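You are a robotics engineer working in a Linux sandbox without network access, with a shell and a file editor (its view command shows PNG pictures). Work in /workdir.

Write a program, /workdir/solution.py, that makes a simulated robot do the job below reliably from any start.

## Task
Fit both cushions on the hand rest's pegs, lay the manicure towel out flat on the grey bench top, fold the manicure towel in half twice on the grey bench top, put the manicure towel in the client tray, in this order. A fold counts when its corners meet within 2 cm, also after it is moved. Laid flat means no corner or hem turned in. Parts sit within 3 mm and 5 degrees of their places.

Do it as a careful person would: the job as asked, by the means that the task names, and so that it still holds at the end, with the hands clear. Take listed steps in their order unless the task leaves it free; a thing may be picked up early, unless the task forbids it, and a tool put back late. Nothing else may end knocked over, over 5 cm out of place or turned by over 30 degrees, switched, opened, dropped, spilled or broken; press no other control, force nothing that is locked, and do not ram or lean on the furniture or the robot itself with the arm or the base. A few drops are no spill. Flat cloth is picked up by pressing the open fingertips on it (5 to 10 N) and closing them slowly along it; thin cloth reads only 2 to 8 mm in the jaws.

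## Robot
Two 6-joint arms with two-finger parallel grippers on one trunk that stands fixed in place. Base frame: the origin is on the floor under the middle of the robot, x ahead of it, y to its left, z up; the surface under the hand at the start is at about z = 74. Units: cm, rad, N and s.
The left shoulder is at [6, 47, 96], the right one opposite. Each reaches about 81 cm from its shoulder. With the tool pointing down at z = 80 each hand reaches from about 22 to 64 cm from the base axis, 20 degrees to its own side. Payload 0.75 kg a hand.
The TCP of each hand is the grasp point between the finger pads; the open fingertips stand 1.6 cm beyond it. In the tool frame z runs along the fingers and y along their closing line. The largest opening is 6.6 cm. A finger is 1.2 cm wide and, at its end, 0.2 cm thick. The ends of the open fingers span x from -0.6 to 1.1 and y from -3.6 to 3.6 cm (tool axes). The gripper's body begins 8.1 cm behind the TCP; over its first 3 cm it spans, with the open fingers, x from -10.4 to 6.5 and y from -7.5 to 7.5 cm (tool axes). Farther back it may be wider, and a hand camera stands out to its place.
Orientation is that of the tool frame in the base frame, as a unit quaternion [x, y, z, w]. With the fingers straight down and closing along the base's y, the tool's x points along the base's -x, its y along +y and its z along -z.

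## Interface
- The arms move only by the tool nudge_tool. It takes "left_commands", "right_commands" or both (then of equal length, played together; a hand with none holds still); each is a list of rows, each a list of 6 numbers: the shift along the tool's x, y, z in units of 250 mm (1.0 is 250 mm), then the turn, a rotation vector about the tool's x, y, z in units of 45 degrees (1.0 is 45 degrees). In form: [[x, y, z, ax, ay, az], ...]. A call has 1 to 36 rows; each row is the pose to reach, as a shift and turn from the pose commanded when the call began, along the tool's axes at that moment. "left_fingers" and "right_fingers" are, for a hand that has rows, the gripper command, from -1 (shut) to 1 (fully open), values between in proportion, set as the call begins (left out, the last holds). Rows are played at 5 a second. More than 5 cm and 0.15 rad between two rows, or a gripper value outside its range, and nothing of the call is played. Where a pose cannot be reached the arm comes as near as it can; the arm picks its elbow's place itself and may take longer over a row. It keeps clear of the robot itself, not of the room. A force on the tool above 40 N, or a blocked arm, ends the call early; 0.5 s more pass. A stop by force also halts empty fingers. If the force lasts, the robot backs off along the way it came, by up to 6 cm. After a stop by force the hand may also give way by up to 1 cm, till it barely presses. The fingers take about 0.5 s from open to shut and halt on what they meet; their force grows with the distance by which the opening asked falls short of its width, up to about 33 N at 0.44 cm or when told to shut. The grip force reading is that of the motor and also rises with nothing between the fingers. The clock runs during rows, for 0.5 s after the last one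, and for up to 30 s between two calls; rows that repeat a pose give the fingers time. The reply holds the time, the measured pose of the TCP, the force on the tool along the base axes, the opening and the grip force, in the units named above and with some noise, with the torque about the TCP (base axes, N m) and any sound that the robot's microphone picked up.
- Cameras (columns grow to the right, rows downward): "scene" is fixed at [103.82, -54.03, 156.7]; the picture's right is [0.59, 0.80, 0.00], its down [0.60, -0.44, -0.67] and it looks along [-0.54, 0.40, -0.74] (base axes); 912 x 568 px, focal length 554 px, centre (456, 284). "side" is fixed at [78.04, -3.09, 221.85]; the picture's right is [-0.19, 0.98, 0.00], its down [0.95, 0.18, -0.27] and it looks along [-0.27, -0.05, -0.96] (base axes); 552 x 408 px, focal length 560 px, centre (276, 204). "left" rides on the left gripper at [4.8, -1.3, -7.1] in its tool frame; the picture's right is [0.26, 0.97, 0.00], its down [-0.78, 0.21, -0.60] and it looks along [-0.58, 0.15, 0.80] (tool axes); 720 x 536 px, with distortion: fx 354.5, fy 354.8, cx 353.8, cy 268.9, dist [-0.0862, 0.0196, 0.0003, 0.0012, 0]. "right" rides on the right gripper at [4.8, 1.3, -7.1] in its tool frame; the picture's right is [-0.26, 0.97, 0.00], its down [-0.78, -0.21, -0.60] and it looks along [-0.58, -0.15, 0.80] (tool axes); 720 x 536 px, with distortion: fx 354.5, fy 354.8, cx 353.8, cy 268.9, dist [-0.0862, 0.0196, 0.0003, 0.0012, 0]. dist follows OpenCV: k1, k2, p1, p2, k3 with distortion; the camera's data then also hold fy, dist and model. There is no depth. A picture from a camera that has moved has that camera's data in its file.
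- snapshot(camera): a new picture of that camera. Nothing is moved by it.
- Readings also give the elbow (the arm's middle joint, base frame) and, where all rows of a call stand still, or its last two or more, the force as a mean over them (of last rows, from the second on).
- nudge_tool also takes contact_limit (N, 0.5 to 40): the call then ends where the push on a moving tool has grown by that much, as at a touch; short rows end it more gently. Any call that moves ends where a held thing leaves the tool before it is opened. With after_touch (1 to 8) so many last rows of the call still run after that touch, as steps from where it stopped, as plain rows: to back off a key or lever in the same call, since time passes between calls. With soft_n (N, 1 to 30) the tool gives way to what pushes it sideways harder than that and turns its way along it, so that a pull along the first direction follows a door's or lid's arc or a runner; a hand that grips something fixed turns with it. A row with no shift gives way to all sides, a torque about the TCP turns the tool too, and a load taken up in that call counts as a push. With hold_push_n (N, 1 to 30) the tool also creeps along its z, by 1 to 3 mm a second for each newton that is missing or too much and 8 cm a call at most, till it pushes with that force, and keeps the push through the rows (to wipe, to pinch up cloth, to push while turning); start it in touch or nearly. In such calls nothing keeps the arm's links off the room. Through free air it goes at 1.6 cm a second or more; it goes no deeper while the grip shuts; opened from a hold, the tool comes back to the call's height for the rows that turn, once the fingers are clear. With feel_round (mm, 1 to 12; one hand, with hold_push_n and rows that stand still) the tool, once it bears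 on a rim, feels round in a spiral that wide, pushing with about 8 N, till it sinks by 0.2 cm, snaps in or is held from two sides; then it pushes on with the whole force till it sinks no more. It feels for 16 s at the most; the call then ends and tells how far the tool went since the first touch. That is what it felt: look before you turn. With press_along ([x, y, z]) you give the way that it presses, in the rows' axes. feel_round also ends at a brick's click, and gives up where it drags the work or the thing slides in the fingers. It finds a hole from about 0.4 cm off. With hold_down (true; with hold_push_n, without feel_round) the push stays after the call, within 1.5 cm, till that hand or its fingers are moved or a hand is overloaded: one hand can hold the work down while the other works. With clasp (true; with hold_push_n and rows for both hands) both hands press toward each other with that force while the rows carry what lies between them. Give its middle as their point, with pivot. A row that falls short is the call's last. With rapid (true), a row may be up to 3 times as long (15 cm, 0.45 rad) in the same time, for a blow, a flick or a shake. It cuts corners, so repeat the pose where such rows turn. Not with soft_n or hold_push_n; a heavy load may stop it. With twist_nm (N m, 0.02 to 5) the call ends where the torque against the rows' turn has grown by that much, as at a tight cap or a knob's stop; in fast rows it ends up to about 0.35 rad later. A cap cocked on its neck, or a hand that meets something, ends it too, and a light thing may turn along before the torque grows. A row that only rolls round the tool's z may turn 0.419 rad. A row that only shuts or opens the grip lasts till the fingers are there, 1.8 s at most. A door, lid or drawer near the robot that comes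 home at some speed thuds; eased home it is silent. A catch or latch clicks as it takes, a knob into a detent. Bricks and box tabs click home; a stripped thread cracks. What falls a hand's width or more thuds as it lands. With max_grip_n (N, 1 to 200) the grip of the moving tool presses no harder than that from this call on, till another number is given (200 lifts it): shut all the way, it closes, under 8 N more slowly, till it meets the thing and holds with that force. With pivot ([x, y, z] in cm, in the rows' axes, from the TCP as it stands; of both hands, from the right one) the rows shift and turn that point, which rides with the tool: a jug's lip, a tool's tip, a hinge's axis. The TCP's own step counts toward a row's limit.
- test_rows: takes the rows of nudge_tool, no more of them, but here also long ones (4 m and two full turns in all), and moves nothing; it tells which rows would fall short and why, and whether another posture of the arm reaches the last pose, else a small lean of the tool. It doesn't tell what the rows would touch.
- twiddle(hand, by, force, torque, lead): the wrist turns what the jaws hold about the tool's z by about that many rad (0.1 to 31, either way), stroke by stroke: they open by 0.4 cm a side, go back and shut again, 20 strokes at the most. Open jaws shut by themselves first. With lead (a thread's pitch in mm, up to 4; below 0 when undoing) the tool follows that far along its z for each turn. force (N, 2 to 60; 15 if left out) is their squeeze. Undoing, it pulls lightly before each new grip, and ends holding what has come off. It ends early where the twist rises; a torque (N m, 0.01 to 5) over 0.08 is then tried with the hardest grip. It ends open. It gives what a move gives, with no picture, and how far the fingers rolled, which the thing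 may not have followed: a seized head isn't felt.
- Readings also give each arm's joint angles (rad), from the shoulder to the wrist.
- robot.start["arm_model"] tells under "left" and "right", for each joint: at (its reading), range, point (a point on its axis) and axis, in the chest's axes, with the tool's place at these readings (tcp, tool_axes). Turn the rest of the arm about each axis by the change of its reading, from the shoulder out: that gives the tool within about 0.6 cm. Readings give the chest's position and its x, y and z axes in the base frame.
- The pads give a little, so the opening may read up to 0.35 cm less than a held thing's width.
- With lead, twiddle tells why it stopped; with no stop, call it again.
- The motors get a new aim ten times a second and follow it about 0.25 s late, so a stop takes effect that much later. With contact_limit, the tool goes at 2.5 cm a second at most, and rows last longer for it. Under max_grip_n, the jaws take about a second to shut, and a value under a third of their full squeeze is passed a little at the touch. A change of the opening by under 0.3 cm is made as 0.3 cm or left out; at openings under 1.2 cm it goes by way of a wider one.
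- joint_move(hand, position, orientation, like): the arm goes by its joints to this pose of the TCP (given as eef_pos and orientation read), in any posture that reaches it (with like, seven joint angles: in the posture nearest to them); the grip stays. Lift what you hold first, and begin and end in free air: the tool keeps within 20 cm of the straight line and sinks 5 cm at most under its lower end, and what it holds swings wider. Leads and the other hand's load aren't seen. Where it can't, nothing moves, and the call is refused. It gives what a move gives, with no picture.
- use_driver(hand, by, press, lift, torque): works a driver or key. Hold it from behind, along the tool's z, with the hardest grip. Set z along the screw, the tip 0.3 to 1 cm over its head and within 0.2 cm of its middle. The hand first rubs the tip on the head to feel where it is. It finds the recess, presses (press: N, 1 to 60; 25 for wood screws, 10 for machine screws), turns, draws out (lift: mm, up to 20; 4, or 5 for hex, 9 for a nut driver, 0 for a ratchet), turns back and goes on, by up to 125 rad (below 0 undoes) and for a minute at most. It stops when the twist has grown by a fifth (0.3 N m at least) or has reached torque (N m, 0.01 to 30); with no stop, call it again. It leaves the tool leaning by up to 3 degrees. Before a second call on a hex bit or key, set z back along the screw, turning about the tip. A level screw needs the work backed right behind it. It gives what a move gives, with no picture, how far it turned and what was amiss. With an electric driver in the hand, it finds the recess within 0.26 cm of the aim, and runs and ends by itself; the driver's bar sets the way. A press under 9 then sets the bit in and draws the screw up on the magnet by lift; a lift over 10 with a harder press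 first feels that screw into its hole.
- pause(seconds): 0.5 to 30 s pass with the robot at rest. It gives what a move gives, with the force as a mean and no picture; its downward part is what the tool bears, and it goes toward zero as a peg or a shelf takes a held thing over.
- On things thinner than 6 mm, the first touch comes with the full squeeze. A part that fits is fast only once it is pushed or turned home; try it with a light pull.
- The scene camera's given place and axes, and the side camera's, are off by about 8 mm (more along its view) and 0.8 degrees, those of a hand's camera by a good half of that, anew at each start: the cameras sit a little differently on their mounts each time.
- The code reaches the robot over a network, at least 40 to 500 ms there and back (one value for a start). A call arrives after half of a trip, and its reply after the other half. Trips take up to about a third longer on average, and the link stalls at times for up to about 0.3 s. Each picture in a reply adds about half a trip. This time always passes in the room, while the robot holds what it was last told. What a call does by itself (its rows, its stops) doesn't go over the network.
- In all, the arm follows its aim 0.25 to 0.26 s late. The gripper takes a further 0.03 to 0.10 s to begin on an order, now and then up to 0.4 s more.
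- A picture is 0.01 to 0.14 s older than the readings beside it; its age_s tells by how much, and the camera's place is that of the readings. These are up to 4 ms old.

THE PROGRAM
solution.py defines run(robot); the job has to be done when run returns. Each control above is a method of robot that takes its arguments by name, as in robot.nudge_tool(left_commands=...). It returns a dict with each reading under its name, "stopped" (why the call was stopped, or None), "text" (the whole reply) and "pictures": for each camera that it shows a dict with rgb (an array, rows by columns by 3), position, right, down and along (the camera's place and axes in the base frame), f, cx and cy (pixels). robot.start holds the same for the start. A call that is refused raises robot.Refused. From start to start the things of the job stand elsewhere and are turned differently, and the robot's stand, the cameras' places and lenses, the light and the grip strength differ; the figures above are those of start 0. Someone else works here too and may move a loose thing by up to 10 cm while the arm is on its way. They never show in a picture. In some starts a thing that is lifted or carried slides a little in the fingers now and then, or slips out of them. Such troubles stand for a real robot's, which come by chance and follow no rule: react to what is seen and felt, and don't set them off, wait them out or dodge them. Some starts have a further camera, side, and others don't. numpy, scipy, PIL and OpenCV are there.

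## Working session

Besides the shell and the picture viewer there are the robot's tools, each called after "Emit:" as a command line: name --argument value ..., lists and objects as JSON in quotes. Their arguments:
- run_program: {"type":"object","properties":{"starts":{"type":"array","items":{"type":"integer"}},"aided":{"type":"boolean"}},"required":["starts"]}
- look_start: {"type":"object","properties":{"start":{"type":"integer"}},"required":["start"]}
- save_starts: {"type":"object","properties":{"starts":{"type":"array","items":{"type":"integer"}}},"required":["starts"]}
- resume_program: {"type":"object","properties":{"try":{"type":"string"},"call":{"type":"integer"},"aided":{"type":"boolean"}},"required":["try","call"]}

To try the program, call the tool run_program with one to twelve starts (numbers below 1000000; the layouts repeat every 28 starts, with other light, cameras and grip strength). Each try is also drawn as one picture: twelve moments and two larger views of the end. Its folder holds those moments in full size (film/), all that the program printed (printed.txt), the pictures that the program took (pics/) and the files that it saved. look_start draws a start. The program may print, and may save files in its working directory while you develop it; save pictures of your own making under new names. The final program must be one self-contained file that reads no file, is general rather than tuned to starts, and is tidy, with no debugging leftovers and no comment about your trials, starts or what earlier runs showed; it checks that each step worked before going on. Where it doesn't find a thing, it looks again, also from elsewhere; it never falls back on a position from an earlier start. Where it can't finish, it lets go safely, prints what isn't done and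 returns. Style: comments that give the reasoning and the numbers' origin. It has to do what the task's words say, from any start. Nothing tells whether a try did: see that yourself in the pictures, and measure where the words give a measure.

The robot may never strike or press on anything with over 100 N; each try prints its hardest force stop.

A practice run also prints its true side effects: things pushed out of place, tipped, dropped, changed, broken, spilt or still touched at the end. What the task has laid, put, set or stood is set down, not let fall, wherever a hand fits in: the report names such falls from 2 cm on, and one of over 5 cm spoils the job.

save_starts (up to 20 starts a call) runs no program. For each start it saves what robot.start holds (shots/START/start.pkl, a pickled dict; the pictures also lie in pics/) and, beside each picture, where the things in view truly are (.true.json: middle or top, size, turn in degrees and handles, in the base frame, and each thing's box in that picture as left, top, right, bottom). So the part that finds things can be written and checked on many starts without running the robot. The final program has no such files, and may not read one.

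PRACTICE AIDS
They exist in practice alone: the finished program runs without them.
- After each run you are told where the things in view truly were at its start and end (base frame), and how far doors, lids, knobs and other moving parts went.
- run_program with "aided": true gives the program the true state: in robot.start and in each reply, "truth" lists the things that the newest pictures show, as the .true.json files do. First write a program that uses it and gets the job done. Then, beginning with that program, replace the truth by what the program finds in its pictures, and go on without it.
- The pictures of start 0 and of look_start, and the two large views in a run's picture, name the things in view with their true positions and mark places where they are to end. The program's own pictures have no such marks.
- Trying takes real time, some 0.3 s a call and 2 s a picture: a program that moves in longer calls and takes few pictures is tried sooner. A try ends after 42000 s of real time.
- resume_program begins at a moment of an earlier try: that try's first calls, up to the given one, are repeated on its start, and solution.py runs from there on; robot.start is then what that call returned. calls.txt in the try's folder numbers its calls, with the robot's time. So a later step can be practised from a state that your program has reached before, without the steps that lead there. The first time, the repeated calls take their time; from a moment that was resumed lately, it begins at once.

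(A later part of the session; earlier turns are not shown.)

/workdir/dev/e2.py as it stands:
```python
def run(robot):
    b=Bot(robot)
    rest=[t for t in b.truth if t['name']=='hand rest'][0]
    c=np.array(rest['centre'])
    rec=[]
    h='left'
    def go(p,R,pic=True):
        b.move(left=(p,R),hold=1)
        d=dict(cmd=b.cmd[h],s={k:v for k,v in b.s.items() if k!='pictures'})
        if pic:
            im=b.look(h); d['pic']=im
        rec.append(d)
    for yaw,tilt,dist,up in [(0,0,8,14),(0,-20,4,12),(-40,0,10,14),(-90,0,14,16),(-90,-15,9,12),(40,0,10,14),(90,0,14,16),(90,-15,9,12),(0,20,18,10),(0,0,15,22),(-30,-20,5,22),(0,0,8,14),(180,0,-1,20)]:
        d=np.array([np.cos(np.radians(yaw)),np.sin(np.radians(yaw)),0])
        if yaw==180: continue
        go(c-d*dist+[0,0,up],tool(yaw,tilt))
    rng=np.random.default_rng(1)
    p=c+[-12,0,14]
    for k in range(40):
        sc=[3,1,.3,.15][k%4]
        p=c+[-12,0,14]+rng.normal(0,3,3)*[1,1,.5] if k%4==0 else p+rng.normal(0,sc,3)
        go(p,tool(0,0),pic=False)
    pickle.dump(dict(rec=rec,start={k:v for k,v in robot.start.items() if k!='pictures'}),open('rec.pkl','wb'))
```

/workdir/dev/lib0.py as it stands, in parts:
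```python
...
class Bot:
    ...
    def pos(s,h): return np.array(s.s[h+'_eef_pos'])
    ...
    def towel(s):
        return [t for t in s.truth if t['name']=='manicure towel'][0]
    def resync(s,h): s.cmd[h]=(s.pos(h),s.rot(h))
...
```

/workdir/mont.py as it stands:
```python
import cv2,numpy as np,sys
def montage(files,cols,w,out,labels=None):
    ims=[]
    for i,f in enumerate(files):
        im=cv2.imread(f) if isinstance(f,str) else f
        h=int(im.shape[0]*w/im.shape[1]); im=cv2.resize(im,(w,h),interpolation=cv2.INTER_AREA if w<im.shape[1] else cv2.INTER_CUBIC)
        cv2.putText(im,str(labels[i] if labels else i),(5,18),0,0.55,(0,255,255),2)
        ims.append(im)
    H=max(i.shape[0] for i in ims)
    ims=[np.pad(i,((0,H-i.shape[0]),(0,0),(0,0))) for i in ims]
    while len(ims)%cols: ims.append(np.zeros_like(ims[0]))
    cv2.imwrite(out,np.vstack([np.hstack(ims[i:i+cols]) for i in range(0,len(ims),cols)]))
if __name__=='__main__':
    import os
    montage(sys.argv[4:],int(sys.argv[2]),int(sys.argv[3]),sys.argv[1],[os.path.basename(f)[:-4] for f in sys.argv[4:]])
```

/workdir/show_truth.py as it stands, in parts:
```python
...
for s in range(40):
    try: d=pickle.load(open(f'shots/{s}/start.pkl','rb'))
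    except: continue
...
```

View /workdir/v/a.png

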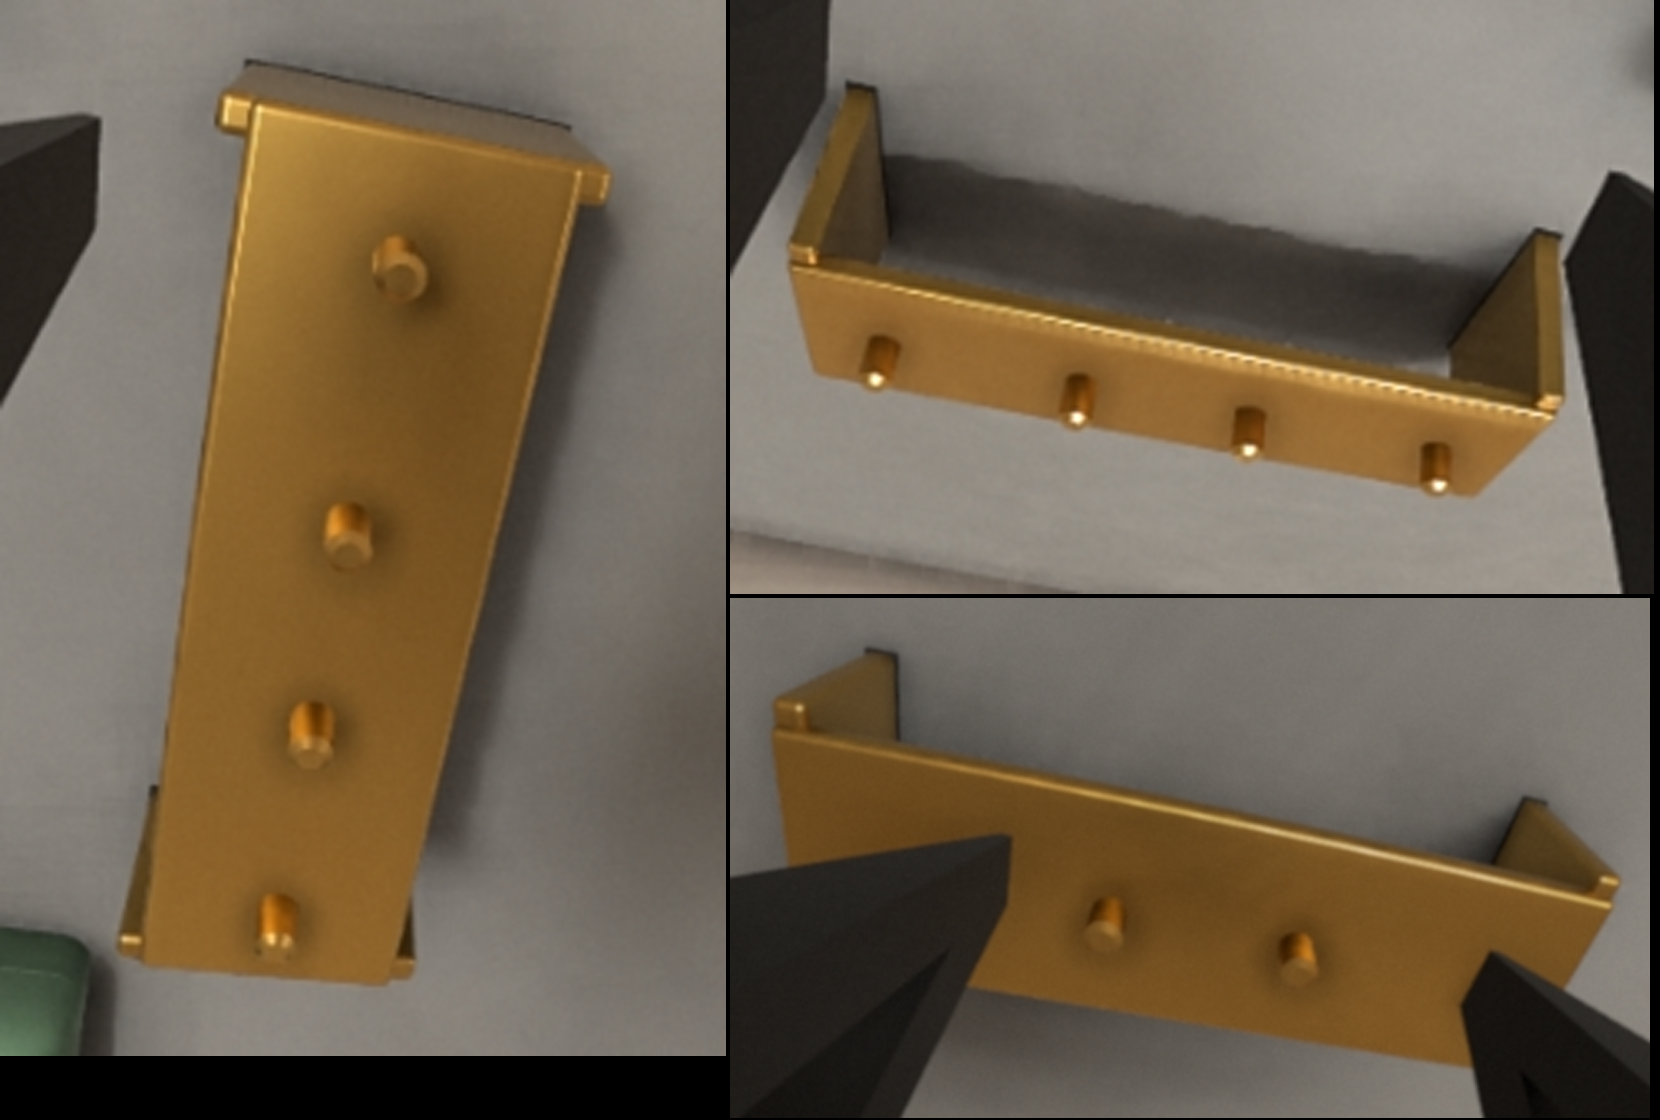

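```bash
cd /workdir; cat > dev/fitrest0.py <<'E'
import numpy as np,cv2,json
from scipy.optimize import least_squares
from scipy.spatial.transform import Rotation as Rot
D='runs/005_start9/pics/'
def cam(f):
    c=json.load(open(f)); return c
def proj(c,R,p,X):
    Y=(X-p)@R; x=Y[:,:2]/Y[:,2:]
    k1,k2,p1,p2,k3=c['dist']; r2=(x**2).sum(1,keepdims=True)
    xd=x*(1+k1*r2+k2*r2**2)+np.c_[2*p1*x[:,0]*x[:,1]+p2*(r2[:,0]+2*x[:,0]**2),p1*(r2[:,0]+2*x[:,1]**2)+2*p2*x[:,0]*x[:,1]]
    return xd*[c['f'],c['fy']]+[c['cx'],c['cy']]
ca,cb=cam(D+'011_left.json'),cam(D+'021_left.json')
ua=np.array([(255,103),(585,170),(143,964),(390,985),(222,90),(612,170),(246,60),(571,127),(400,277),(348,548),(311,748),(275,943)])/3.3+[200,140]
ub=(np.array([(790,265),(1556,415),(815,373),(1475,497),(790,245),(1563,402),(846,80),(1562,236),(877,87),(1537,229),(876,378),(1076,417),(1249,450),(1438,485),(884,347),(1080,385),(1250,417),(1435,452)])-[730,0])/3.3+[200,180]
def res(x):
    w,h,hl,t,p1,p2,hp=x[:7]
    A=np.array([(-w,9,h),(w,9,h),(-w,-9,h),(w,-9,h),(-3.2,9,hl),(3.2,9,hl),(-3.2,9,0),(3.2,9,0),(0,p2,hp),(0,p1,hp),(0,-p1,hp),(0,-p2,hp)])
    B=np.array([(-w,-9,h),(-w,9,h),(w,-9,h),(w,9,h),(-3.2,-9,hl),(-3.2,9,hl),(-3.2,-9,0),(-3.2,9,0),(-3.2,-9+t,0),(-3.2,9-t,0),(0,-p2,hp),(0,-p1,hp),(0,p1,hp),(0,p2,hp),(0,-p2,h),(0,-p1,h),(0,p1,h),(0,p2,h)])
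    out=[]
    for c,X,u,d in((ca,A,ua,x[7:13]),(cb,B,ub,x[13:19])):
        R=Rot.from_rotvec(d[:3]).as_matrix()@np.array([c['right'],c['down'],c['along']]).T
        out.append((proj(c,R,np.array(c['position'])+d[3:],X+[44,24.5,74])-u).ravel())
    return np.concatenate(out)
r=least_squares(res,np.r_[2.7,5,4.8,.6,2,6.8,6.2,np.zeros(12)])
print(r.x[:7].round(2),np.degrees(r.x[7:10]).round(2),r.x[10:13].round(2),np.degrees(r.x[13:16]).round(2),r.x[16:].round(2),r.fun.std())
E
python3 dev/fitrest0.py
cat > dev/kin.py <<'E'
import numpy as np
from scipy.spatial.transform import Rotation as Rot
class Kin:
    def __init__(s,m):
        s.at=np.array(m['at']); s.pt=np.array(m['point'])+[0,0,96]; s.ax=np.array(m['axis']); s.tcp=np.array(m['tcp'])+[0,0,96]; s.R=np.array(m['tool_axes']).T
        s.R=Rot.from_matrix(s.R).as_matrix()
    def fk(s,q,jac=False):
        R=np.eye(3);t=np.zeros(3);A=[];P=[]
        for j in range(7):
            if j==2: A.append(np.zeros(3));P.append(np.zeros(3));continue
            a=s.ax[j]/np.linalg.norm(s.ax[j]); A.append(R@a);P.append(R@s.pt[j]+t)
            Rj=Rot.from_rotvec(a*(q[j]-s.at[j])).as_matrix()
            t=R@(s.pt[j]-Rj@s.pt[j])+t; R=R@Rj
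        p=R@s.tcp+t
        if jac: return p,R@s.R,np.vstack([np.cross(A,p-np.array(P)).T,np.array(A).T])
        return p,R@s.R
    def ik(s,p,R,q):
        q=np.array(q,float)
        for i in range(20):
            p0,R0,J=s.fk(q,True)
            e=np.r_[p-p0,Rot.from_matrix(R@R0.T).as_rotvec()]
            q+=np.linalg.pinv(J)@e
        return q
E
python3 - <<'E'
import sys; sys.path.insert(0,'/workdir/dev')
from kin import *
import pickle
np.set_printoptions(precision=1,suppress=True,linewidth=200)
for st in (9,12):
    d=pickle.load(open(f'/workdir/runs/005_start{st}/rec.pkl','rb'))
    K=Kin(d['start']['arm_model']['left']); prev=np.array(d['start']['left_joint angles']); pc=prev
    print(st)
    for i,r in enumerate(d['rec'][:28]):
        q=np.array(r['s']['left_joint angles']); p,R=K.fk(q)
        qc=K.ik(*r['cmd'],q)
        s=[0,1,3,4,5,6]
        print(i,'fkerr',(p-r['s']['left_eef_pos']).round(2).tolist(),'dcmd',(qc-pc)[s]*1000,'lag',(qc-q)[s]*1000,'F',r['s']['left_wrist_force'])
        pc=qc
E
```

```text
[2.65 5.04 4.73 0.63 2.13 6.96 6.01] [ 0.9  -2.4  -1.84] [ 0.13 -0.17  0.13] [-1.   -2.59 -2.49] [-1.   -0.77 -0.3 ] 0.6299489960195287
9
0 fkerr [-0.03, -0.05, 0.02] dcmd [-286.7 -247.   616.5    0.5 -381.4 -284.7] lag [  2.3 -17.    7.5  -6.5 -12.4   5.3] F [9.4, -8.1, -1.7]
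1 fkerr [-0.02, -0.03, -0.0] dcmd [-139.8  316.8 -374.5  166.5  367.7 -182.4] lag [ 0.5 13.8 -6.  -6.   0.4  7.9] F [-11.9, 5.4, -1.3]
2 fkerr [-0.03, 0.01, -0.07] dcmd [ -16.3 -409.8  500.3 -167.2 -400.5 -671.5] lag [ -2.8 -15.9   0.4  -9.2  -0.1   1.4] F [9.7, -6.7, -1.9]
3 fkerr [0.0, 0.02, -0.03] dcmd [ -266.9   108.4  -220.9    -0.6   111.9 -1139.4] lag [  0.3  10.5  -9.5 -12.8   5.8   5. ] F [-10.0, 2.5, -1.6]
4 fkerr [0.02, -0.0, -0.02] dcmd [ 236.6  165.6  -75.5 -249.9   38.1  338. ] lag [  2.9  16.1 -13.  -13.7  11.9   8. ] F [-10.0, 6.0, -1.0]
5 fkerr [-0.03, 0.01, -0.01] dcmd [ 304.5  -50.3  -20.9  251.5  -57.2 2471.3] lag [  2.4 -24.2   6.2  -6.2  -3.3   4.4] F [9.2, -8.7, -1.3]
6 fkerr [0.02, 0.05, -0.06] dcmd [   3.8  354.5 -654.6   -0.3  299.5  876.7] lag [  1.2  13.2 -11.4  -2.5   8.2   7.1] F [-11.6, 12.1, -3.6]
7 fkerr [0.04, -0.01, 0.03] dcmd [-159.4 -188.1  485.5  251.3 -434.4 -275.1] lag [ -0.2 -31.8  13.1  -6.1 -12.2   1. ] F [12.0, -8.5, -2.4]
8 fkerr [0.01, 0.03, -0.07] dcmd [ 435.2 -521.5  865.2 -728.2 -330.2 -670.6] lag [-1.  -9.4  2.2 -0.3 -2.4 -8.6] F [4.4, -8.6, -3.3]
9 fkerr [-0.05, 0.04, -0.02] dcmd [-266.8  -33.2 -468.5  476.9  626.3 -616.1] lag [-5.8 17.5 -9.3  0.5  7.9 -8.7] F [-6.8, 5.5, -4.3]
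10 fkerr [0.02, 0.01, 0.02] dcmd [-240.   459.7 -572.7    3.1  462.2 -763.4] lag [  3.2   9.2  -7.  -10.3   4.1   0.9] F [-11.7, 6.5, -4.6]
11 fkerr [-0.01, -0.01, -0.02] dcmd [ 109.2 -202.2  536.5   -3.2 -683.5  632.4] lag [  2.3 -19.    3.5 -13.5  -2.4  10.3] F [10.1, -6.7, -1.5]
12 fkerr [-0.07, 0.01, -0.08] dcmd [  -5.8 -121.2  143.5    0.   -22.3   -5.8] lag [ -1.4 -14.2   2.   -8.5  -5.7   4.5] F [9.6, -7.0, -1.2]
13 fkerr [-0.04, -0.04, 0.01] dcmd [  1.5 -54.8  51.1   0.    3.6   1.5] lag [  0.1 -12.9   6.1  -8.5  -0.    6. ] F [9.4, -6.1, -3.7]
14 fkerr [0.02, -0.01, -0.0] dcmd [-1.4 -8.8  6.5 -0.   2.3 -1.4] lag [  0.7 -11.7   5.6  -8.5  -0.7   4.6] F [8.3, -5.9, -2.8]
15 fkerr [0.03, -0.01, -0.0] dcmd [-0.9 -0.3 -2.7 -0.   3.  -0.9] lag [ -0.2 -12.    2.9  -8.5   0.3   3.7] F [5.1, -5.6, -3.7]
16 fkerr [0.01, 0.05, -0.03] dcmd [131.3  67.4 -12.7   0.1 -54.7 131.2] lag [ 0.1 17.4 -9.8 -4.4 -5.4  2.9] F [-5.1, 7.0, 0.8]
17 fkerr [0.01, 0.05, 0.02] dcmd [-13.3  17.  -10.7  -0.   -6.4 -13.3] lag [-4.2 17.4 -9.5 -4.4 -4.8 -2.3] F [-7.9, 5.5, 1.4]
18 fkerr [0.03, -0.02, -0.01] dcmd [ 6.5 -3.5  4.4  0.  -1.   6.5] lag [ 0.3 11.9 -3.1 -4.4 -3.7  4.2] F [-3.5, 4.3, 2.5]
19 fkerr [0.04, -0.02, 0.0] dcmd [-3.4 -7.4  3.8 -0.   3.7 -3.4] lag [-3.1  4.5  0.7 -4.4 -0.   0.8] F [-2.5, 1.1, -0.6]
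20 fkerr [-0.01, 0.03, 0.01] dcmd [247.4  -6.  -15.4   0.1  21.3 247.3] lag [  1.3   5.4 -11.7   0.7   5.3   2.1] F [-3.0, 4.7, -4.0]
21 fkerr [-0.03, 0.02, -0.01] dcmd [  7.3 -15.7  11.6   0.    4.1   7.3] lag [  0.6 -10.2  -0.1   0.7   2.3   2.5] F [3.5, -4.3, -4.0]
22 fkerr [0.0, 0.01, -0.0] dcmd [-10.8  20.3 -21.5  -0.    1.2 -10.8] lag [-2.2 10.1 -9.6  0.7  3.6 -3.3] F [-4.3, 5.4, -2.8]
23 fkerr [0.03, -0.0, 0.01] dcmd [-9.2  0.9 -4.9 -0.   4.1 -9.2] lag [-2.4 10.9 -5.5  0.7  2.6 -3.5] F [-4.7, 5.7, -1.9]
24 fkerr [0.02, 0.01, -0.03] dcmd [-149.9   86.6 -126.9   -0.1   40.4 -149.9] lag [ -0.3  17.5 -10.5   0.6   4.    0.6] F [-7.4, 6.9, -1.5]
25 fkerr [-0.04, 0.03, -0.0] dcmd [ 19.5  39.5 -29.5   0.  -10.   19.5] lag [ 2.2 16.  -8.   0.6 -7.9  6.1] F [-6.4, 7.2, 0.5]
26 fkerr [0.02, 0.01, -0.03] dcmd [ 5.3  6.3 -7.9  0.   1.6  5.3] lag [ 3.4 14.3 -5.9  0.6 -4.4  6.3] F [-5.8, 7.8, 0.1]
27 fkerr [0.05, -0.02, 0.04] dcmd [-0.4  1.3  1.   0.  -2.3 -0.4] lag [ 3.1 15.6 -2.9  0.6 -6.7  6. ] F [-4.2, 5.3, 2.0]
12
0 fkerr [-0.01, 0.0, -0.02] dcmd [-409.4  101.   349.7    2.5 -462.5 -410.5] lag [ -2.4  12.    9.7  -2.5 -10.5  -0.5] F [1.6, -1.3, 5.3]
1 fkerr [-0.0, 0.04, -0.04] dcmd [ -98.9  346.9 -440.6  122.2  421.7 -122.3] lag [ -0.3   9.9 -12.9  -3.3   6.3   8.3] F [-13.5, 4.4, -1.1]
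2 fkerr [-0.01, 0.02, 0.01] dcmd [ -61.  -408.4  527.9 -122.9 -447.5 -735.4] lag [ -3.3 -23.5   6.  -10.3   0.8   0.9] F [11.4, -4.3, -0.9]
3 fkerr [-0.0, 0.04, -0.01] dcmd [ -222.2   158.2  -303.     -0.5   144.1 -1094.8] lag [ -0.5   5.7  -6.  -10.8  -0.1   4.1] F [-12.5, 0.6, -3.0]
4 fkerr [0.01, 0.06, 0.02] dcmd [ 226.5  118.9  -20.4 -264.3   -6.   325.7] lag [  1.   11.6  -8.4 -12.    4.9   8.9] F [-11.8, 4.5, -1.3]
5 fkerr [-0.01, 0.01, -0.01] dcmd [ 287.1 -109.9   78.   266.   -60.4 2456.2] lag [  7.1 -25.3   9.6  -6.1  -7.5  13. ] F [12.1, -7.0, -0.4]
6 fkerr [0.01, 0.03, -0.03] dcmd [  37.2  358.9 -668.2   -0.2  308.6  910.1] lag [ 5.3  3.6  1.4 -4.3 -1.   8.2] F [-15.4, 12.5, -4.7]
7 fkerr [-0.02, -0.05, -0.02] dcmd [-171.8 -159.3  439.   263.5 -383.7 -279.9] lag [ -2.5 -35.7  14.4  -0.8  -7.7  -4.7] F [14.6, -8.2, -1.5]
8 fkerr [0.02, 0.01, 0.02] dcmd [ 305.9 -602.2  989.4 -693.5 -494.9 -827.3] lag [ -1.6 -13.9  10.9  -3.4  -6.5  -5. ] F [7.7, -7.1, -2.2]
9 fkerr [-0.02, -0.0, 0.03] dcmd [-207.9   18.3 -527.8  429.9  722.3 -537.4] lag [-0.5 11.4 -9.  -4.5  5.8  0.5] F [-8.0, 4.5, -3.6]
10 fkerr [-0.01, 0.01, 0.01] dcmd [-166.8  515.4 -673.3  -47.1  504.1 -694.3] lag [ -1.3  14.8 -19.3 -11.6  13.8  -3.8] F [-13.5, 5.1, -4.3]
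11 fkerr [0.01, -0.03, 0.03] dcmd [  71.8 -236.8  599.    47.1 -708.3  599.3] lag [  2.6 -19.    3.7  -9.5  -1.5   8.5] F [12.1, -5.6, -0.7]
12 fkerr [0.03, -0.04, 0.07] dcmd [ -24.9 -117.5  144.8   -0.   -27.2  -24.9] lag [ -3.3 -14.5   2.5  -9.5   1.3   2.7] F [11.0, -4.7, 0.6]
13 fkerr [0.02, -0.05, 0.02] dcmd [ -7.9 -53.3  52.5  -0.    0.8  -7.9] lag [ -2.2 -15.9   5.9  -9.5   2.2   3.8] F [9.4, -6.0, -1.4]
14 fkerr [0.01, 0.01, 0.05] dcmd [-2.7 -8.2  6.3 -0.   1.9 -2.7] lag [ -0.9 -13.1   3.3  -9.5   4.1   3.1] F [10.0, -6.2, -1.4]
15 fkerr [0.03, -0.01, 0.06] dcmd [-0.7 -0.1 -2.9 -0.   3.  -0.7] lag [ -1.5 -13.2   0.3  -9.5   7.1   2.4] F [9.7, -6.5, -1.1]
16 fkerr [-0.04, -0.01, -0.04] dcmd [130.9  39.   20.4   0.1 -59.5 130.8] lag [ 3.4 12.8  1.8 -8.4  1.6  7.2] F [1.9, -0.4, 5.3]
17 fkerr [-0.03, 0.04, -0.01] dcmd [-10.2  19.2 -14.1  -0.   -5.1 -10.2] lag [  0.2  13.  -12.4  -8.4   3.5   4.1] F [-6.3, 3.4, 2.0]
18 fkerr [0.05, -0.0, 0.04] dcmd [ 5.5 -4.7  6.1  0.  -1.5  5.5] lag [ 5.7  8.4 -4.3 -8.4  4.1  9.5] F [-0.7, 1.2, 1.3]
19 fkerr [0.04, -0.02, 0.04] dcmd [-4.2 -6.6  2.9 -0.   3.7 -4.2] lag [ 1.5  1.8 -1.4 -8.4  7.8  5.3] F [1.1, -0.3, -0.9]
20 fkerr [0.02, -0.02, 0.05] dcmd [242.3 -57.1  50.3   0.2   6.6 242.2] lag [  2.8 -15.3   5.   -1.2  10.4   5.6] F [8.1, -6.9, -2.2]
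21 fkerr [0.03, -0.0, 0.0] dcmd [  4.7 -17.1  12.9   0.    4.2   4.7] lag [  2.5 -14.4   1.9  -1.2  11.6   3.3] F [7.9, -6.6, -2.6]
22 fkerr [0.02, -0.03, 0.07] dcmd [ -6.7  22.3 -23.4  -0.    1.2  -6.7] lag [ -4.3   9.9 -10.6  -1.2   6.7  -2.5] F [-6.1, 4.4, -4.2]
23 fkerr [0.01, 0.03, 0.03] dcmd [-8.7  2.7 -7.2 -0.   4.5 -8.7] lag [ -2.9  12.6 -10.8  -1.3   6.3  -0.1] F [-7.2, 5.0, -2.9]
24 fkerr [0.01, -0.02, 0.0] dcmd [-130.1  116.  -165.2   -0.1   49.3 -130. ] lag [ -2.   12.6 -12.   -2.4   8.6   1.9] F [-9.1, 6.0, -2.2]
25 fkerr [-0.04, -0.01, -0.01] dcmd [ 24.   34.9 -23.3   0.  -11.6  24. ] lag [  3.   11.5 -11.4  -2.3   0.    6.9] F [-7.7, 7.8, -0.4]
26 fkerr [-0.04, -0.02, -0.05] dcmd [ 6.2  5.1 -6.2  0.   1.1  6.2] lag [ 2.2 10.6 -8.6 -2.3  1.1  6.1] F [-8.0, 7.5, -0.8]
27 fkerr [-0.01, -0.05, 0.01] dcmd [-0.3  1.4  0.9  0.  -2.3 -0.3] lag [ 1.8 11.  -5.7 -2.3 -1.2  5.7] F [-6.2, 5.8, 0.5]
```

```bash
cd /workdir; cat > dev/vis0.py <<'E'
import numpy as np,cv2,json,pickle
from scipy.spatial.transform import Rotation as Rot
class View:
    def __init__(s,pic):
        s.rgb=pic['rgb']; s.pos=np.array(pic['position'],float)
        s.R=Rot.from_matrix(np.array([pic['right'],pic['down'],pic['along']]).T).as_matrix()
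        s.f=np.array([pic['f'],pic.get('fy',pic['f'])]); s.c=np.array([pic['cx'],pic['cy']])
        s.dist=np.array(pic.get('dist',np.zeros(5)),float)
    def distort(s,x):
        k1,k2,p1,p2,k3=s.dist; r2=np.minimum((x**2).sum(-1),4); a,b=x[...,0],x[...,1]
        g=1+r2*(k1+r2*(k2+r2*k3))
        return np.stack([a*g+2*p1*a*b+p2*(r2+2*a*a),b*g+p1*(r2+2*b*b)+2*p2*a*b],-1)
    def project(s,X):
        Y=(np.asarray(X,float)-s.pos)@s.R
        return s.distort(Y[...,:2]/np.maximum(Y[...,2:],1e-3))*s.f+s.c
    def ideal(s,u):
        d=(np.asarray(u,float)-s.c)/s.f; x=d.copy()
        for _ in range(8): x+=d-s.distort(x)
        return x
    def rays(s,u):
        x=s.ideal(u); return np.concatenate([x,np.ones_like(x[...,:1])],-1)@s.R.T
    def on_plane(s,u,z):
        r=s.rays(u); return s.pos+r*((z-s.pos[2])/r[...,2:])
def load(f):
    p=json.load(open(f[:-4]+'.json')); p['rgb']=cv2.imread(f)[...,::-1].copy(); return p
E
cat > dev/col.py <<'E'
import sys; sys.path.insert(0,'dev')
from vis0 import *
W=np.full((900,1200,3),255,np.uint8)
def pl(c,col):
    cv2.circle(W,(int(450+c[0]*450),int(300-c[1]*450)),2,col,-1)
G=np.stack(np.meshgrid(np.arange(36,70,1.),np.arange(-60,40,1.),[74.]),-1).reshape(-1,3)
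for s in range(40):
    d=pickle.load(open(f'shots/{s}/start.pkl','rb'))
    for c,p in d['pictures'].items():
        v=View(p); T=json.load(open(f'shots/{s}/pics/000_{c}.true.json'))['things']
        L=np.log(cv2.GaussianBlur(v.rgb.astype(np.float32),(0,0),1)+4)
        ch=np.stack([L[...,0]-L[...,1],L[...,2]-L[...,1]],-1); br=L.mean(-1)
        def samp(X):
            u=v.project(X).round().astype(int); ok=(u>=0).all(1)&(u[:,0]<ch.shape[1])&(u[:,1]<ch.shape[0]); u=u[ok]
            u=u[br[u[:,1],u[:,0]]>np.log(50)]
            return ch[u[:,1],u[:,0]],br[u[:,1],u[:,0]]
        a,bb=samp(G); w=np.median(a,0)
        if s<12: print(s,c,w.round(2),np.exp(np.median(bb)).round(),end=' | ')
        for x in a[::150]: pl(x-w,(128,128,128))
        rng=np.random.default_rng(0)
        for t in T:
            n=t['name']
            if n=='cushion': X=np.array(t['centre'])+[0,0,1.8]+rng.normal(0,.5,(3,3)); col=(0,160,0)
            elif n=='manicure towel': X=np.array(t['centre'])+[0,0,1]+rng.normal(0,2,(12,3)); col=(200,0,160)
            elif n=='hand rest': X=np.array(t['centre'])+[0,0,1.9]+rng.normal(0,1,(8,3))*[.5,3,0]; col=(0,180,255)
            elif n=='tray': X=np.array(t['top'])+rng.normal(0,3,(5,3))*[1,1,0]; col=(255,120,0)
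            elif n=='grey bench top': X=np.array([[40,80,0],[60,100,0],[20,90,0.]]); col=(0,0,160)
            for x in samp(X)[0]: pl(x-w,col)
    if s<12: print()
for k in np.arange(-1,1.6,.2):
    cv2.putText(W,f'{k:.1f}',(int(450+k*450),15),0,.4,(0,0,0)); cv2.putText(W,f'{-k:.1f}',(0,int(300+k*450)),0,.4,(0,0,0))
cv2.imwrite('v/a.png',W)
E
python3 dev/col.py
```

```text
0 scene [ 0.02 -0.04] 134.0 | 0 right [ 0.04 -0.02] 120.0 | 0 left [ 0.04 -0.06] 124.0 | 0 side [ 0.   -0.03] 125.0 | 
1 scene [ 0.27 -0.17] 113.0 | 1 right [ 0.04 -0.04] 121.0 | 1 left [ 0.04 -0.05] 111.0 | 1 side [ 0.09 -0.06] 117.0 | 
2 scene [-0.03 -0.  ] 143.0 | 2 right [-0.   -0.01] 137.0 | 2 left [-0.02 -0.01] 139.0 | 2 side [-0.   -0.02] 143.0 | 
3 scene [ 0.   -0.01] 154.0 | 3 right [ 0.02 -0.03] 152.0 | 3 left [-0.03  0.  ] 139.0 | 3 side [ 0.   -0.02] 151.0 | 
4 scene [ 0.06 -0.03] 151.0 | 4 right [ 0.03 -0.01] 137.0 | 4 left [ 0.07 -0.14] 155.0 | 4 side [ 0.05 -0.03] 159.0 | 
5 scene [0.03 0.01] 116.0 | 5 right [ 0.05 -0.01] 117.0 | 5 left [0.   0.03] 113.0 | 5 side [0.03 0.  ] 119.0 | 
6 scene [ 0.12 -0.12] 161.0 | 6 right [ 0.08 -0.08] 129.0 | 6 left [ 0.03 -0.07] 150.0 | 6 side [ 0.1  -0.12] 151.0 | 
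7 scene [ 0.06 -0.11] 110.0 | 7 right [ 0.04 -0.1 ] 111.0 | 7 left [ 0.06 -0.09] 124.0 | 7 side [ 0.04 -0.08] 108.0 | 
8 scene [ 0.02 -0.02] 128.0 | 8 right [ 0.   -0.01] 115.0 | 8 left [ 0.01 -0.01] 129.0 | 8 side [-0.01 -0.01] 120.0 | 
9 scene [ 0.07 -0.1 ] 147.0 | 9 right [ 0.   -0.03] 126.0 | 9 left [ 0.04 -0.06] 126.0 | 9 side [ 0.05 -0.07] 118.0 | 
10 scene [ 0.05 -0.07] 132.0 | 10 right [ 0.06 -0.06] 138.0 | 10 left [ 0.03 -0.04] 145.0 | 10 side [ 0.01 -0.04] 145.0 | 
11 scene [0.   0.01] 121.0 | 11 right [ 0.04 -0.02] 113.0 | 11 left [-0.01  0.01] 126.0 | 11 side [0.01 0.  ] 121.0 | 
```

View /workdir/v/a.png

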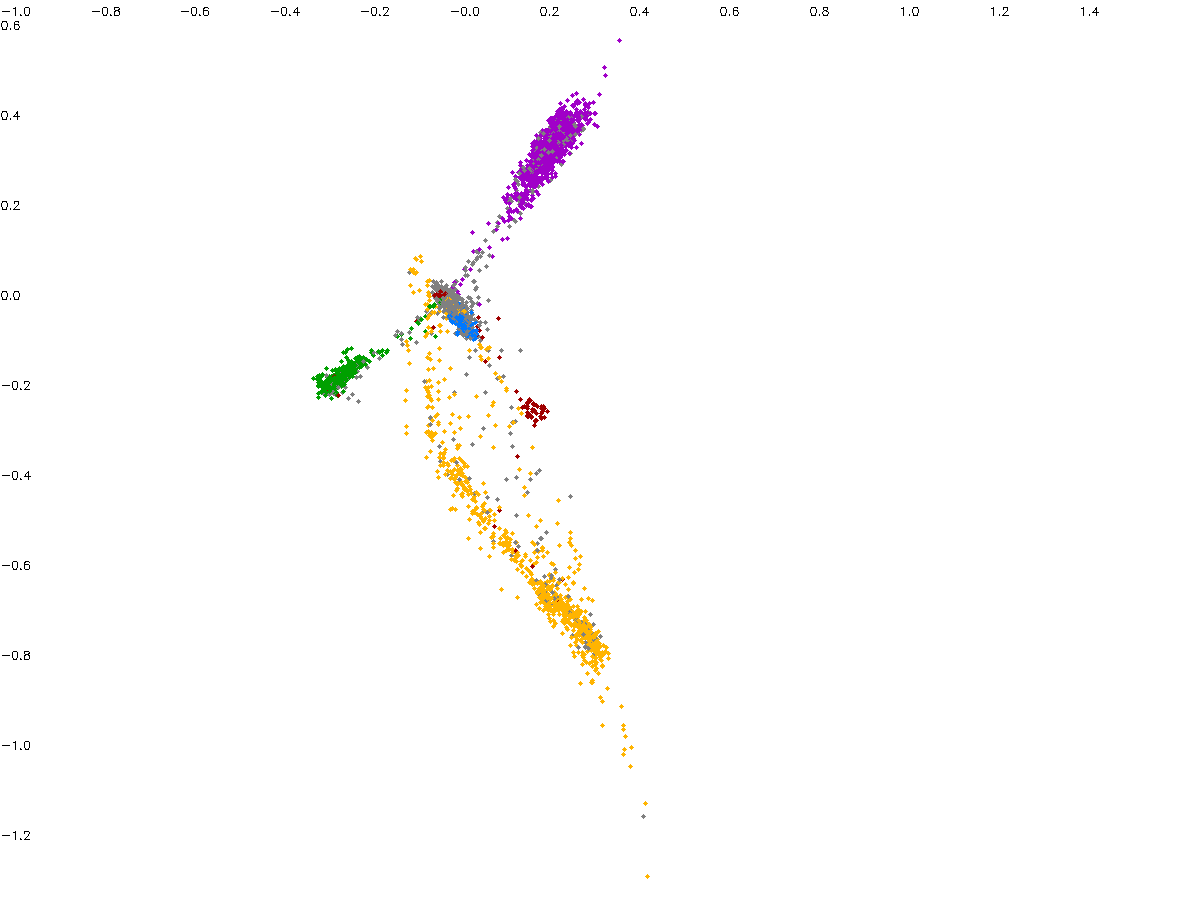

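```bash
cd /workdir; cat > dev/vis1.py <<'E'
from vis0 import *
from scipy.optimize import least_squares
from scipy.ndimage import map_coordinates, gaussian_filter1d
def rv(v): return Rot.from_rotvec(v).as_matrix()
G=np.stack(np.meshgrid(np.arange(36,70,1.),np.arange(-60,40,1.),[74.]),-1).reshape(-1,3)
def grey_of(v):
    u=v.project(G).round().astype(int); H,W=v.rgb.shape[:2]
    u=u[(u>=0).all(1)&(u[:,0]<W)&(u[:,1]<H)]
    c=cv2.GaussianBlur(v.rgb.astype(np.float32),(0,0),1.5)[u[:,1],u[:,0]]
    c=c[c.mean(1)>60]
    return np.median(c/c.mean(1,keepdims=True),0)
def prep(v,grey):
    v.lin=(v.rgb/grey).astype(np.float32)
    sm=cv2.GaussianBlur(v.lin,(0,0),1.0); L=np.log(sm+6)
    v.a=L[...,0]-L[...,1]; v.b=L[...,2]-L[...,1]; v.br=sm.mean(-1)
def mask(v,k):
    if k=='cushion': m=(v.a<-.11)&(v.b<-.05)&(v.a<.8*v.b)
    if k=='brass': m=(v.b+.6*v.a<-.27)
    if k=='towel': m=(v.a+v.b>.22)&(v.b>.1)
    return cv2.morphologyEx(m.astype(np.uint8),cv2.MORPH_OPEN,np.ones((3,3),np.uint8))
TINT={'cushion':(-.6,1,-.4),'brass':(.5,.5,-1),'towel':(.4,-1,.6)}
def outline(v,m,k,step=3):
    sc=cv2.GaussianBlur(v.lin@np.array(TINT[k],np.float32),(0,0),.7)
    out=[]
    H,W=m.shape
    for c in cv2.findContours(m,cv2.RETR_EXTERNAL,cv2.CHAIN_APPROX_NONE)[0]:
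        if len(c)<40: continue
        p=gaussian_filter1d(c[:,0].astype(float),2,axis=0,mode='wrap')
        t=np.roll(p,-2,0)-np.roll(p,2,0); t/=np.linalg.norm(t,axis=1,keepdims=True)+1e-9
        n=np.c_[-t[:,1],t[:,0]]; p=p[::step]; n=n[::step]
        s=np.arange(-5,5.01,.5); q=p[:,None]+s[None,:,None]*n[:,None]
        pr=map_coordinates(sc,[q[...,1],q[...,0]],order=1,mode='nearest'); br=map_coordinates(v.br,[q[...,1],q[...,0]],order=1,mode='nearest')
        g=np.maximum(-np.diff(pr,axis=1),0); sm=(s[1:]+s[:-1])/2
        g=g*np.exp(-(sm/4)**2); g=np.maximum(g-.4*g.max(1,keepdims=True),0)
        off=(g*sm).sum(1)/(g.sum(1)+1e-9)
        ok=(br[:,-1]>58)&(p>4).all(1)&(p[:,0]<W-5)&(p[:,1]<H-5)
        out.append((p+off[:,None]*n)[ok])
    return np.concatenate(out) if out else np.zeros((0,2))
def box(x0,x1,y0,y1,z0,z1): return np.array([(x,y,z) for x in(x0,x1) for y in(y0,y1) for z in(z0,z1)],float)
def rest_parts(L=9,w=2.65,h=5,t=.6,lw=3.2,lh=4.7,pt=.6,f=.1):
    return [box(-L,L,-w,w,h-pt,h),box(-L,-L+t,-lw,lw,f,lh),box(L-t,L,-lw,lw,f,lh)]
def cushion_pts(a=4.3,b=2.6,h=3.6,rc=1.,rt=1.,rb=.2,z0=0):
    P=[]
    for ph in np.radians([0,22.5,45,67.5,90]):
        for r,z in((rt,h-rt+rt*np.sin(ph)),(rb,z0+rb-rb*np.sin(ph))):
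            ins=r*(1-np.cos(ph))
            for th in np.radians([0,22.5,45,67.5,90]):
                for sx in(1,-1):
                    for sy in(1,-1): P.append((sx*(a-rc+(rc-ins)*np.cos(th)),sy*(b-rc+(rc-ins)*np.sin(th)),z))
    return np.array(P)
def sd(poly,x):
    h=poly[cv2.convexHull(poly.astype(np.float32),returnPoints=False)[:,0]]
    e=np.roll(h,-1,0)-h; n=np.c_[e[:,1],-e[:,0]]; n/=np.linalg.norm(n,axis=1,keepdims=True)+1e-12
    return (x@n.T-(h*n).sum(1)).max(1)
def place(P,c,yaw): return P@rv([0,0,np.radians(yaw)]).T+[c[0],c[1],74]
def resid(parts,R,p,x):
    out=[]
    for P in parts:
        Y=(P-p)@R; out.append(sd(Y[:,:2]/np.maximum(Y[:,2:],.5),x))
    return np.min(out,0)*355
E
cat > dev/err1.py <<'E'
import sys; sys.path.insert(0,'dev')
from vis1 import *
from mont import montage
np.set_printoptions(precision=2,suppress=True,linewidth=200)
data=[]
for st in (2,9,12):
    d=pickle.load(open(f'runs/005_start{st}/rec.pkl','rb'))
    T=d['start']['truth']; grey=grey_of(View(pickle.load(open(f'shots/{st}/start.pkl','rb'))['pictures']['left']))
    rest=[t for t in T if t['name']=='hand rest'][0]; cu=[t for t in T if t['name']=='cushion']
    for r in d['rec']:
        if 'pic' not in r: continue
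        v=View(r['pic']); prep(v,grey)
        ub=outline(v,mask(v,'brass'),'brass'); uc=outline(v,mask(v,'cushion'),'cushion')
        ub=ub[np.linalg.norm(v.on_plane(ub,78)-rest['centre'],axis=1)<16]
        data.append(dict(st=st,v=v,ub=ub,uc=uc,xb=v.ideal(ub),xc=v.ideal(uc),rest=rest,cu=cu,s=r['s'],cmd=r['cmd'],d=np.zeros(6),model=d['start']['arm_model']))
def res(D,x,rp,cp):
    v=D['v']; R=rv(x[:3])@v.R; p=v.pos+x[3:]
    return np.r_[resid([place(P,D['rest']['centre'],-90) for P in rp],R,p,D['xb']),resid([place(cp,c['centre'],c['yaw']) for c in D['cu']],R,p,D['xc'])]
g=np.array([2.65,.6,4.7,.6,.1,4.3,2.6,3.6,1,1,.2])
def geo(g): return rest_parts(w=g[0],t=g[1],lh=g[2],pt=g[3],f=g[4]),cushion_pts(*g[5:])
for it in range(4):
    rp,cp=geo(g)
    for D in data:
        for fs in ((20,5,1) if it==0 else (1,)):
            r=least_squares(lambda x:np.r_[res(D,x,rp,cp),x[:3]*3,x[3:]*.2],D['d'],loss='cauchy',f_scale=fs,x_scale=[.02]*3+[.5]*3,diff_step=None); D['d']=r.x
        D['e']=np.median(abs(r.fun))
    r=least_squares(lambda g:(lambda G:np.concatenate([res(D,D['d'],*G) for D in data]))(geo(g)),g,loss='cauchy',f_scale=1,max_nfev=10); g=r.x; print(g,np.median(abs(r.fun)))
ims=[]
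for D in data:
    v=D['v']; x=D['d']; Rt=Rot.from_quat(D['s']['left_orientation']).as_matrix()
    print(D['st'],'rot base',np.degrees(x[:3]),'rot tool',np.degrees(Rt.T@x[:3]),'pos',x[3:],'pos tool',Rt.T@x[3:],round(D['e'],2),len(D['xb']),len(D['xc']))
    if D['st']==2:
        im=v.rgb[...,::-1].copy(); e=res(D,x,*geo(g))
        for u,k in zip(np.r_[D['ub'],D['uc']],e): cv2.circle(im,tuple(u.round().astype(int)),1,(255,0,0) if abs(k)<1 else (0,0,255),-1)
        ims.append(im)
montage(ims[:6],3,640,'v/a.png')
for D in data: D['v'].lin=D['v'].a=D['v'].b=D['v'].br=D['v'].rgb=None
pickle.dump(data,open('dev/err1.pkl','wb'))
E
time python3 dev/err1.py
```

```text
[2.66 0.5  4.7  0.49 0.11 4.29 2.59 3.7  0.98 1.19 0.26] 0.6125029147349272
[2.66 0.48 4.71 0.41 0.11 4.28 2.57 3.8  0.95 1.36 0.28] 0.4926127400432536
[2.66 0.47 4.71 0.36 0.1  4.27 2.56 3.86 0.92 1.44 0.26] 0.44284656452337506
[2.66 0.48 4.7  0.33 0.11 4.26 2.55 3.88 0.91 1.48 0.25] 0.4240865309772195
2 rot base [-1.62 -0.02  1.  ] rot tool [ 1.61 -0.03 -1.  ] pos [-0.41  0.29  0.22] pos tool [ 0.41  0.29 -0.23] 0.18 219 32
2 rot base [-1.3   0.05  0.89] rot tool [ 1.52  0.05 -0.4 ] pos [-0.37  0.3   0.22] pos tool [ 0.43  0.3  -0.08] 0.29 274 51
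2 rot base [-0.87 -0.39  1.91] rot tool [ 0.45 -0.88 -1.89] pos [-0.3  -0.03  0.  ] pos tool [ 0.21 -0.22  0.  ] 0.48 241 151
2 rot base [-1.51 -0.5   1.57] rot tool [-0.53 -1.51 -1.56] pos [-0.1   0.5  -0.16] pos tool [ 0.5  -0.1   0.16] 0.18 166 45
2 rot base [-11.75   3.93   3.03] rot tool [  4.51 -11.77  -1.92] pos [ 0.68  4.18 -3.62] pos tool [3.18 0.69 4.53] 0.81 193 49
2 rot base [-1.19  0.39  1.44] rot tool [ 0.68  1.1  -1.41] pos [-0.3  -0.13  0.24] pos tool [ 0.32  0.1  -0.23] 0.33 224 148
2 rot base [-1.25  0.1   0.82] rot tool [ 0.13  1.25 -0.83] pos [-0.26 -0.55  0.48] pos tool [ 0.59  0.15 -0.47] 0.39 191 118
2 rot base [-0.77  0.57  1.04] rot tool [-0.16  0.9  -1.08] pos [-0.18 -0.49  0.26] pos tool [ 0.56  0.1  -0.12] 0.6 256 120
2 rot base [-0.88  0.41  2.28] rot tool [ 0.15  0.25 -2.46] pos [-0.17 -0.36  0.12] pos tool [ 0.06 -0.38 -0.15] 0.41 191 214
2 rot base [-0.68  0.98  1.76] rot tool [ 0.82  0.83 -1.77] pos [ 0.19 -0.2   0.43] pos tool [-0.22 -0.17 -0.43] 0.33 189 192
2 rot base [-0.19 -0.47  1.1 ] rot tool [ 0.21 -0.49 -1.09] pos [-0.42 -0.06  0.2 ] pos tool [ 0.34 -0.32 -0.09] 0.26 203 170
2 rot base [-1.41 -0.01  1.14] rot tool [ 1.42 -0.25 -1.1 ] pos [-0.32  0.22  0.17] pos tool [ 0.36  0.16 -0.16] 0.15 194 16
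9 rot base [ 0.44 -2.98 -1.34] rot tool [-0.47 -2.99  1.3 ] pos [-0.5  -0.07 -0.17] pos tool [ 0.5  -0.07  0.17] 0.42 218 190
9 rot base [ 1.13 -3.13 -0.99] rot tool [-1.41 -3.12  0.57] pos [-0.7   0.03 -0.41] pos tool [0.52 0.03 0.62] 0.31 253 204
9 rot base [ 0.52 -3.45 -1.91] rot tool [-2.64 -2.29  1.9 ] pos [-0.38  0.28 -0.41] pos tool [ 0.47 -0.02  0.41] 0.23 211 34
9 rot base [ 2.09 -2.07 -1.06] rot tool [-2.06  2.08  1.1 ] pos [ 0.08 -0.03  0.19] pos tool [-0.03  0.08 -0.19] 0.51 218 180
9 rot base [ 1.64 -1.91 -1.85] rot tool [-2.3   1.63  1.35] pos [ 0.33 -0.49  0.32] pos tool [-0.4   0.33 -0.43] 0.33 250 176
9 rot base [ 0.52 -3.66 -1.35] rot tool [ 1.95 -3.16  1.31] pos [-0.91 -0.53 -0.25] pos tool [1.04 0.18 0.26] 0.36 197 99
9 rot base [ 0.62 -3.84 -0.59] rot tool [ 3.83 -0.64  0.64] pos [-0.9  -0.87  0.16] pos tool [ 0.88  0.89 -0.15] 0.28 177 164
9 rot base [ 1.19 -3.29 -0.98] rot tool [ 2.96 -1.22  1.72] pos [-0.9  -0.74 -0.05] pos tool [0.7  0.9  0.26] 0.25 282 154
9 rot base [-1.18 -2.16 -3.02] rot tool [ 2.15 -2.16  2.42] pos [-0.74 -0.46 -0.07] pos tool [ 0.72 -0.45 -0.19] 0.25 227 232
9 rot base [ 0.26 -3.17 -0.95] rot tool [-0.24 -3.16  0.99] pos [-0.41 -0.16 -0.17] pos tool [ 0.41 -0.16  0.16] 0.34 184 195
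9 rot base [ 2.35 -2.12 -0.15] rot tool [-2.97 -0.67 -0.9 ] pos [-0.06 -0.7   0.08] pos tool [-0.26 -0.63 -0.17] 0.15 187 89
9 rot base [ 0.43 -3.03 -1.33] rot tool [-0.47 -3.03  1.32] pos [-0.52 -0.09 -0.19] pos tool [ 0.52 -0.09  0.2 ] 0.44 243 199
12 rot base [-3.24  2.55  3.43] rot tool [ 3.21  2.52 -3.49] pos [ 0.05 -0.07  0.66] pos tool [-0.05 -0.07 -0.66] 0.5 344 91
12 rot base [-2.93  1.85  3.14] rot tool [ 3.84  1.8  -1.98] pos [0.05 0.06 0.49] pos tool [ 0.11  0.06 -0.48] 1.0 398 110
12 rot base [-3.05  1.09  3.7 ] rot tool [ 3.08 -1.18 -3.65] pos [-0.31  0.09  0.06] pos tool [ 0.3  -0.14 -0.06] 0.31 307 206
12 rot base [-3.59  0.11  3.05] rot tool [ 0.06 -3.59 -3.05] pos [-0.22  0.78 -0.37] pos tool [ 0.78 -0.22  0.36] 0.16 174 6
12 rot base [-7.11  0.74  3.14] rot tool [ 1.46 -7.11 -2.88] pos [-0.32  2.94 -1.07] pos tool [ 2.59 -0.33  1.76] 0.46 228 5
12 rot base [-3.97  2.06  3.27] rot tool [ 1.77  4.19 -3.16] pos [0.05 0.27 0.61] pos tool [-0.2   0.19 -0.61] 0.51 272 128
12 rot base [11.11 40.65 14.96] rot tool [-40.58 -11.01 -15.23] pos [  9.76   1.87 -18.86] pos tool [-2.03 -9.73 18.86] 9.67 289 173
12 rot base [-5.28  0.5   3.05] rot tool [ 0.23  5.36 -2.94] pos [0.04 0.89 1.03] pos tool [-0.6  -0.01 -1.22] 1.1 325 147
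12 rot base [-2.35  2.7   4.59] rot tool [ 0.67  2.74 -5.1 ] pos [ 0.02 -0.23  0.29] pos tool [-0.11 -0.23 -0.26] 0.62 254 233
12 rot base [-3.19  2.75  2.93] rot tool [ 3.17  2.72 -2.96] pos [ 0.08 -0.22  0.59] pos tool [-0.09 -0.22 -0.59] 0.63 229 176
12 rot base [-2.91  1.66  2.41] rot tool [ 3.96 -0.03 -1.15] pos [-0.17  0.22  0.29] pos tool [ 0.34  0.11 -0.19] 0.45 290 185
12 rot base [-3.26  2.59  3.55] rot tool [ 3.33  2.58 -3.49] pos [ 0.09 -0.03  0.66] pos tool [-0.07 -0.03 -0.66] 0.42 324 100
real	0m10.278s
user	0m12.463s
sys	0m0.452s
```

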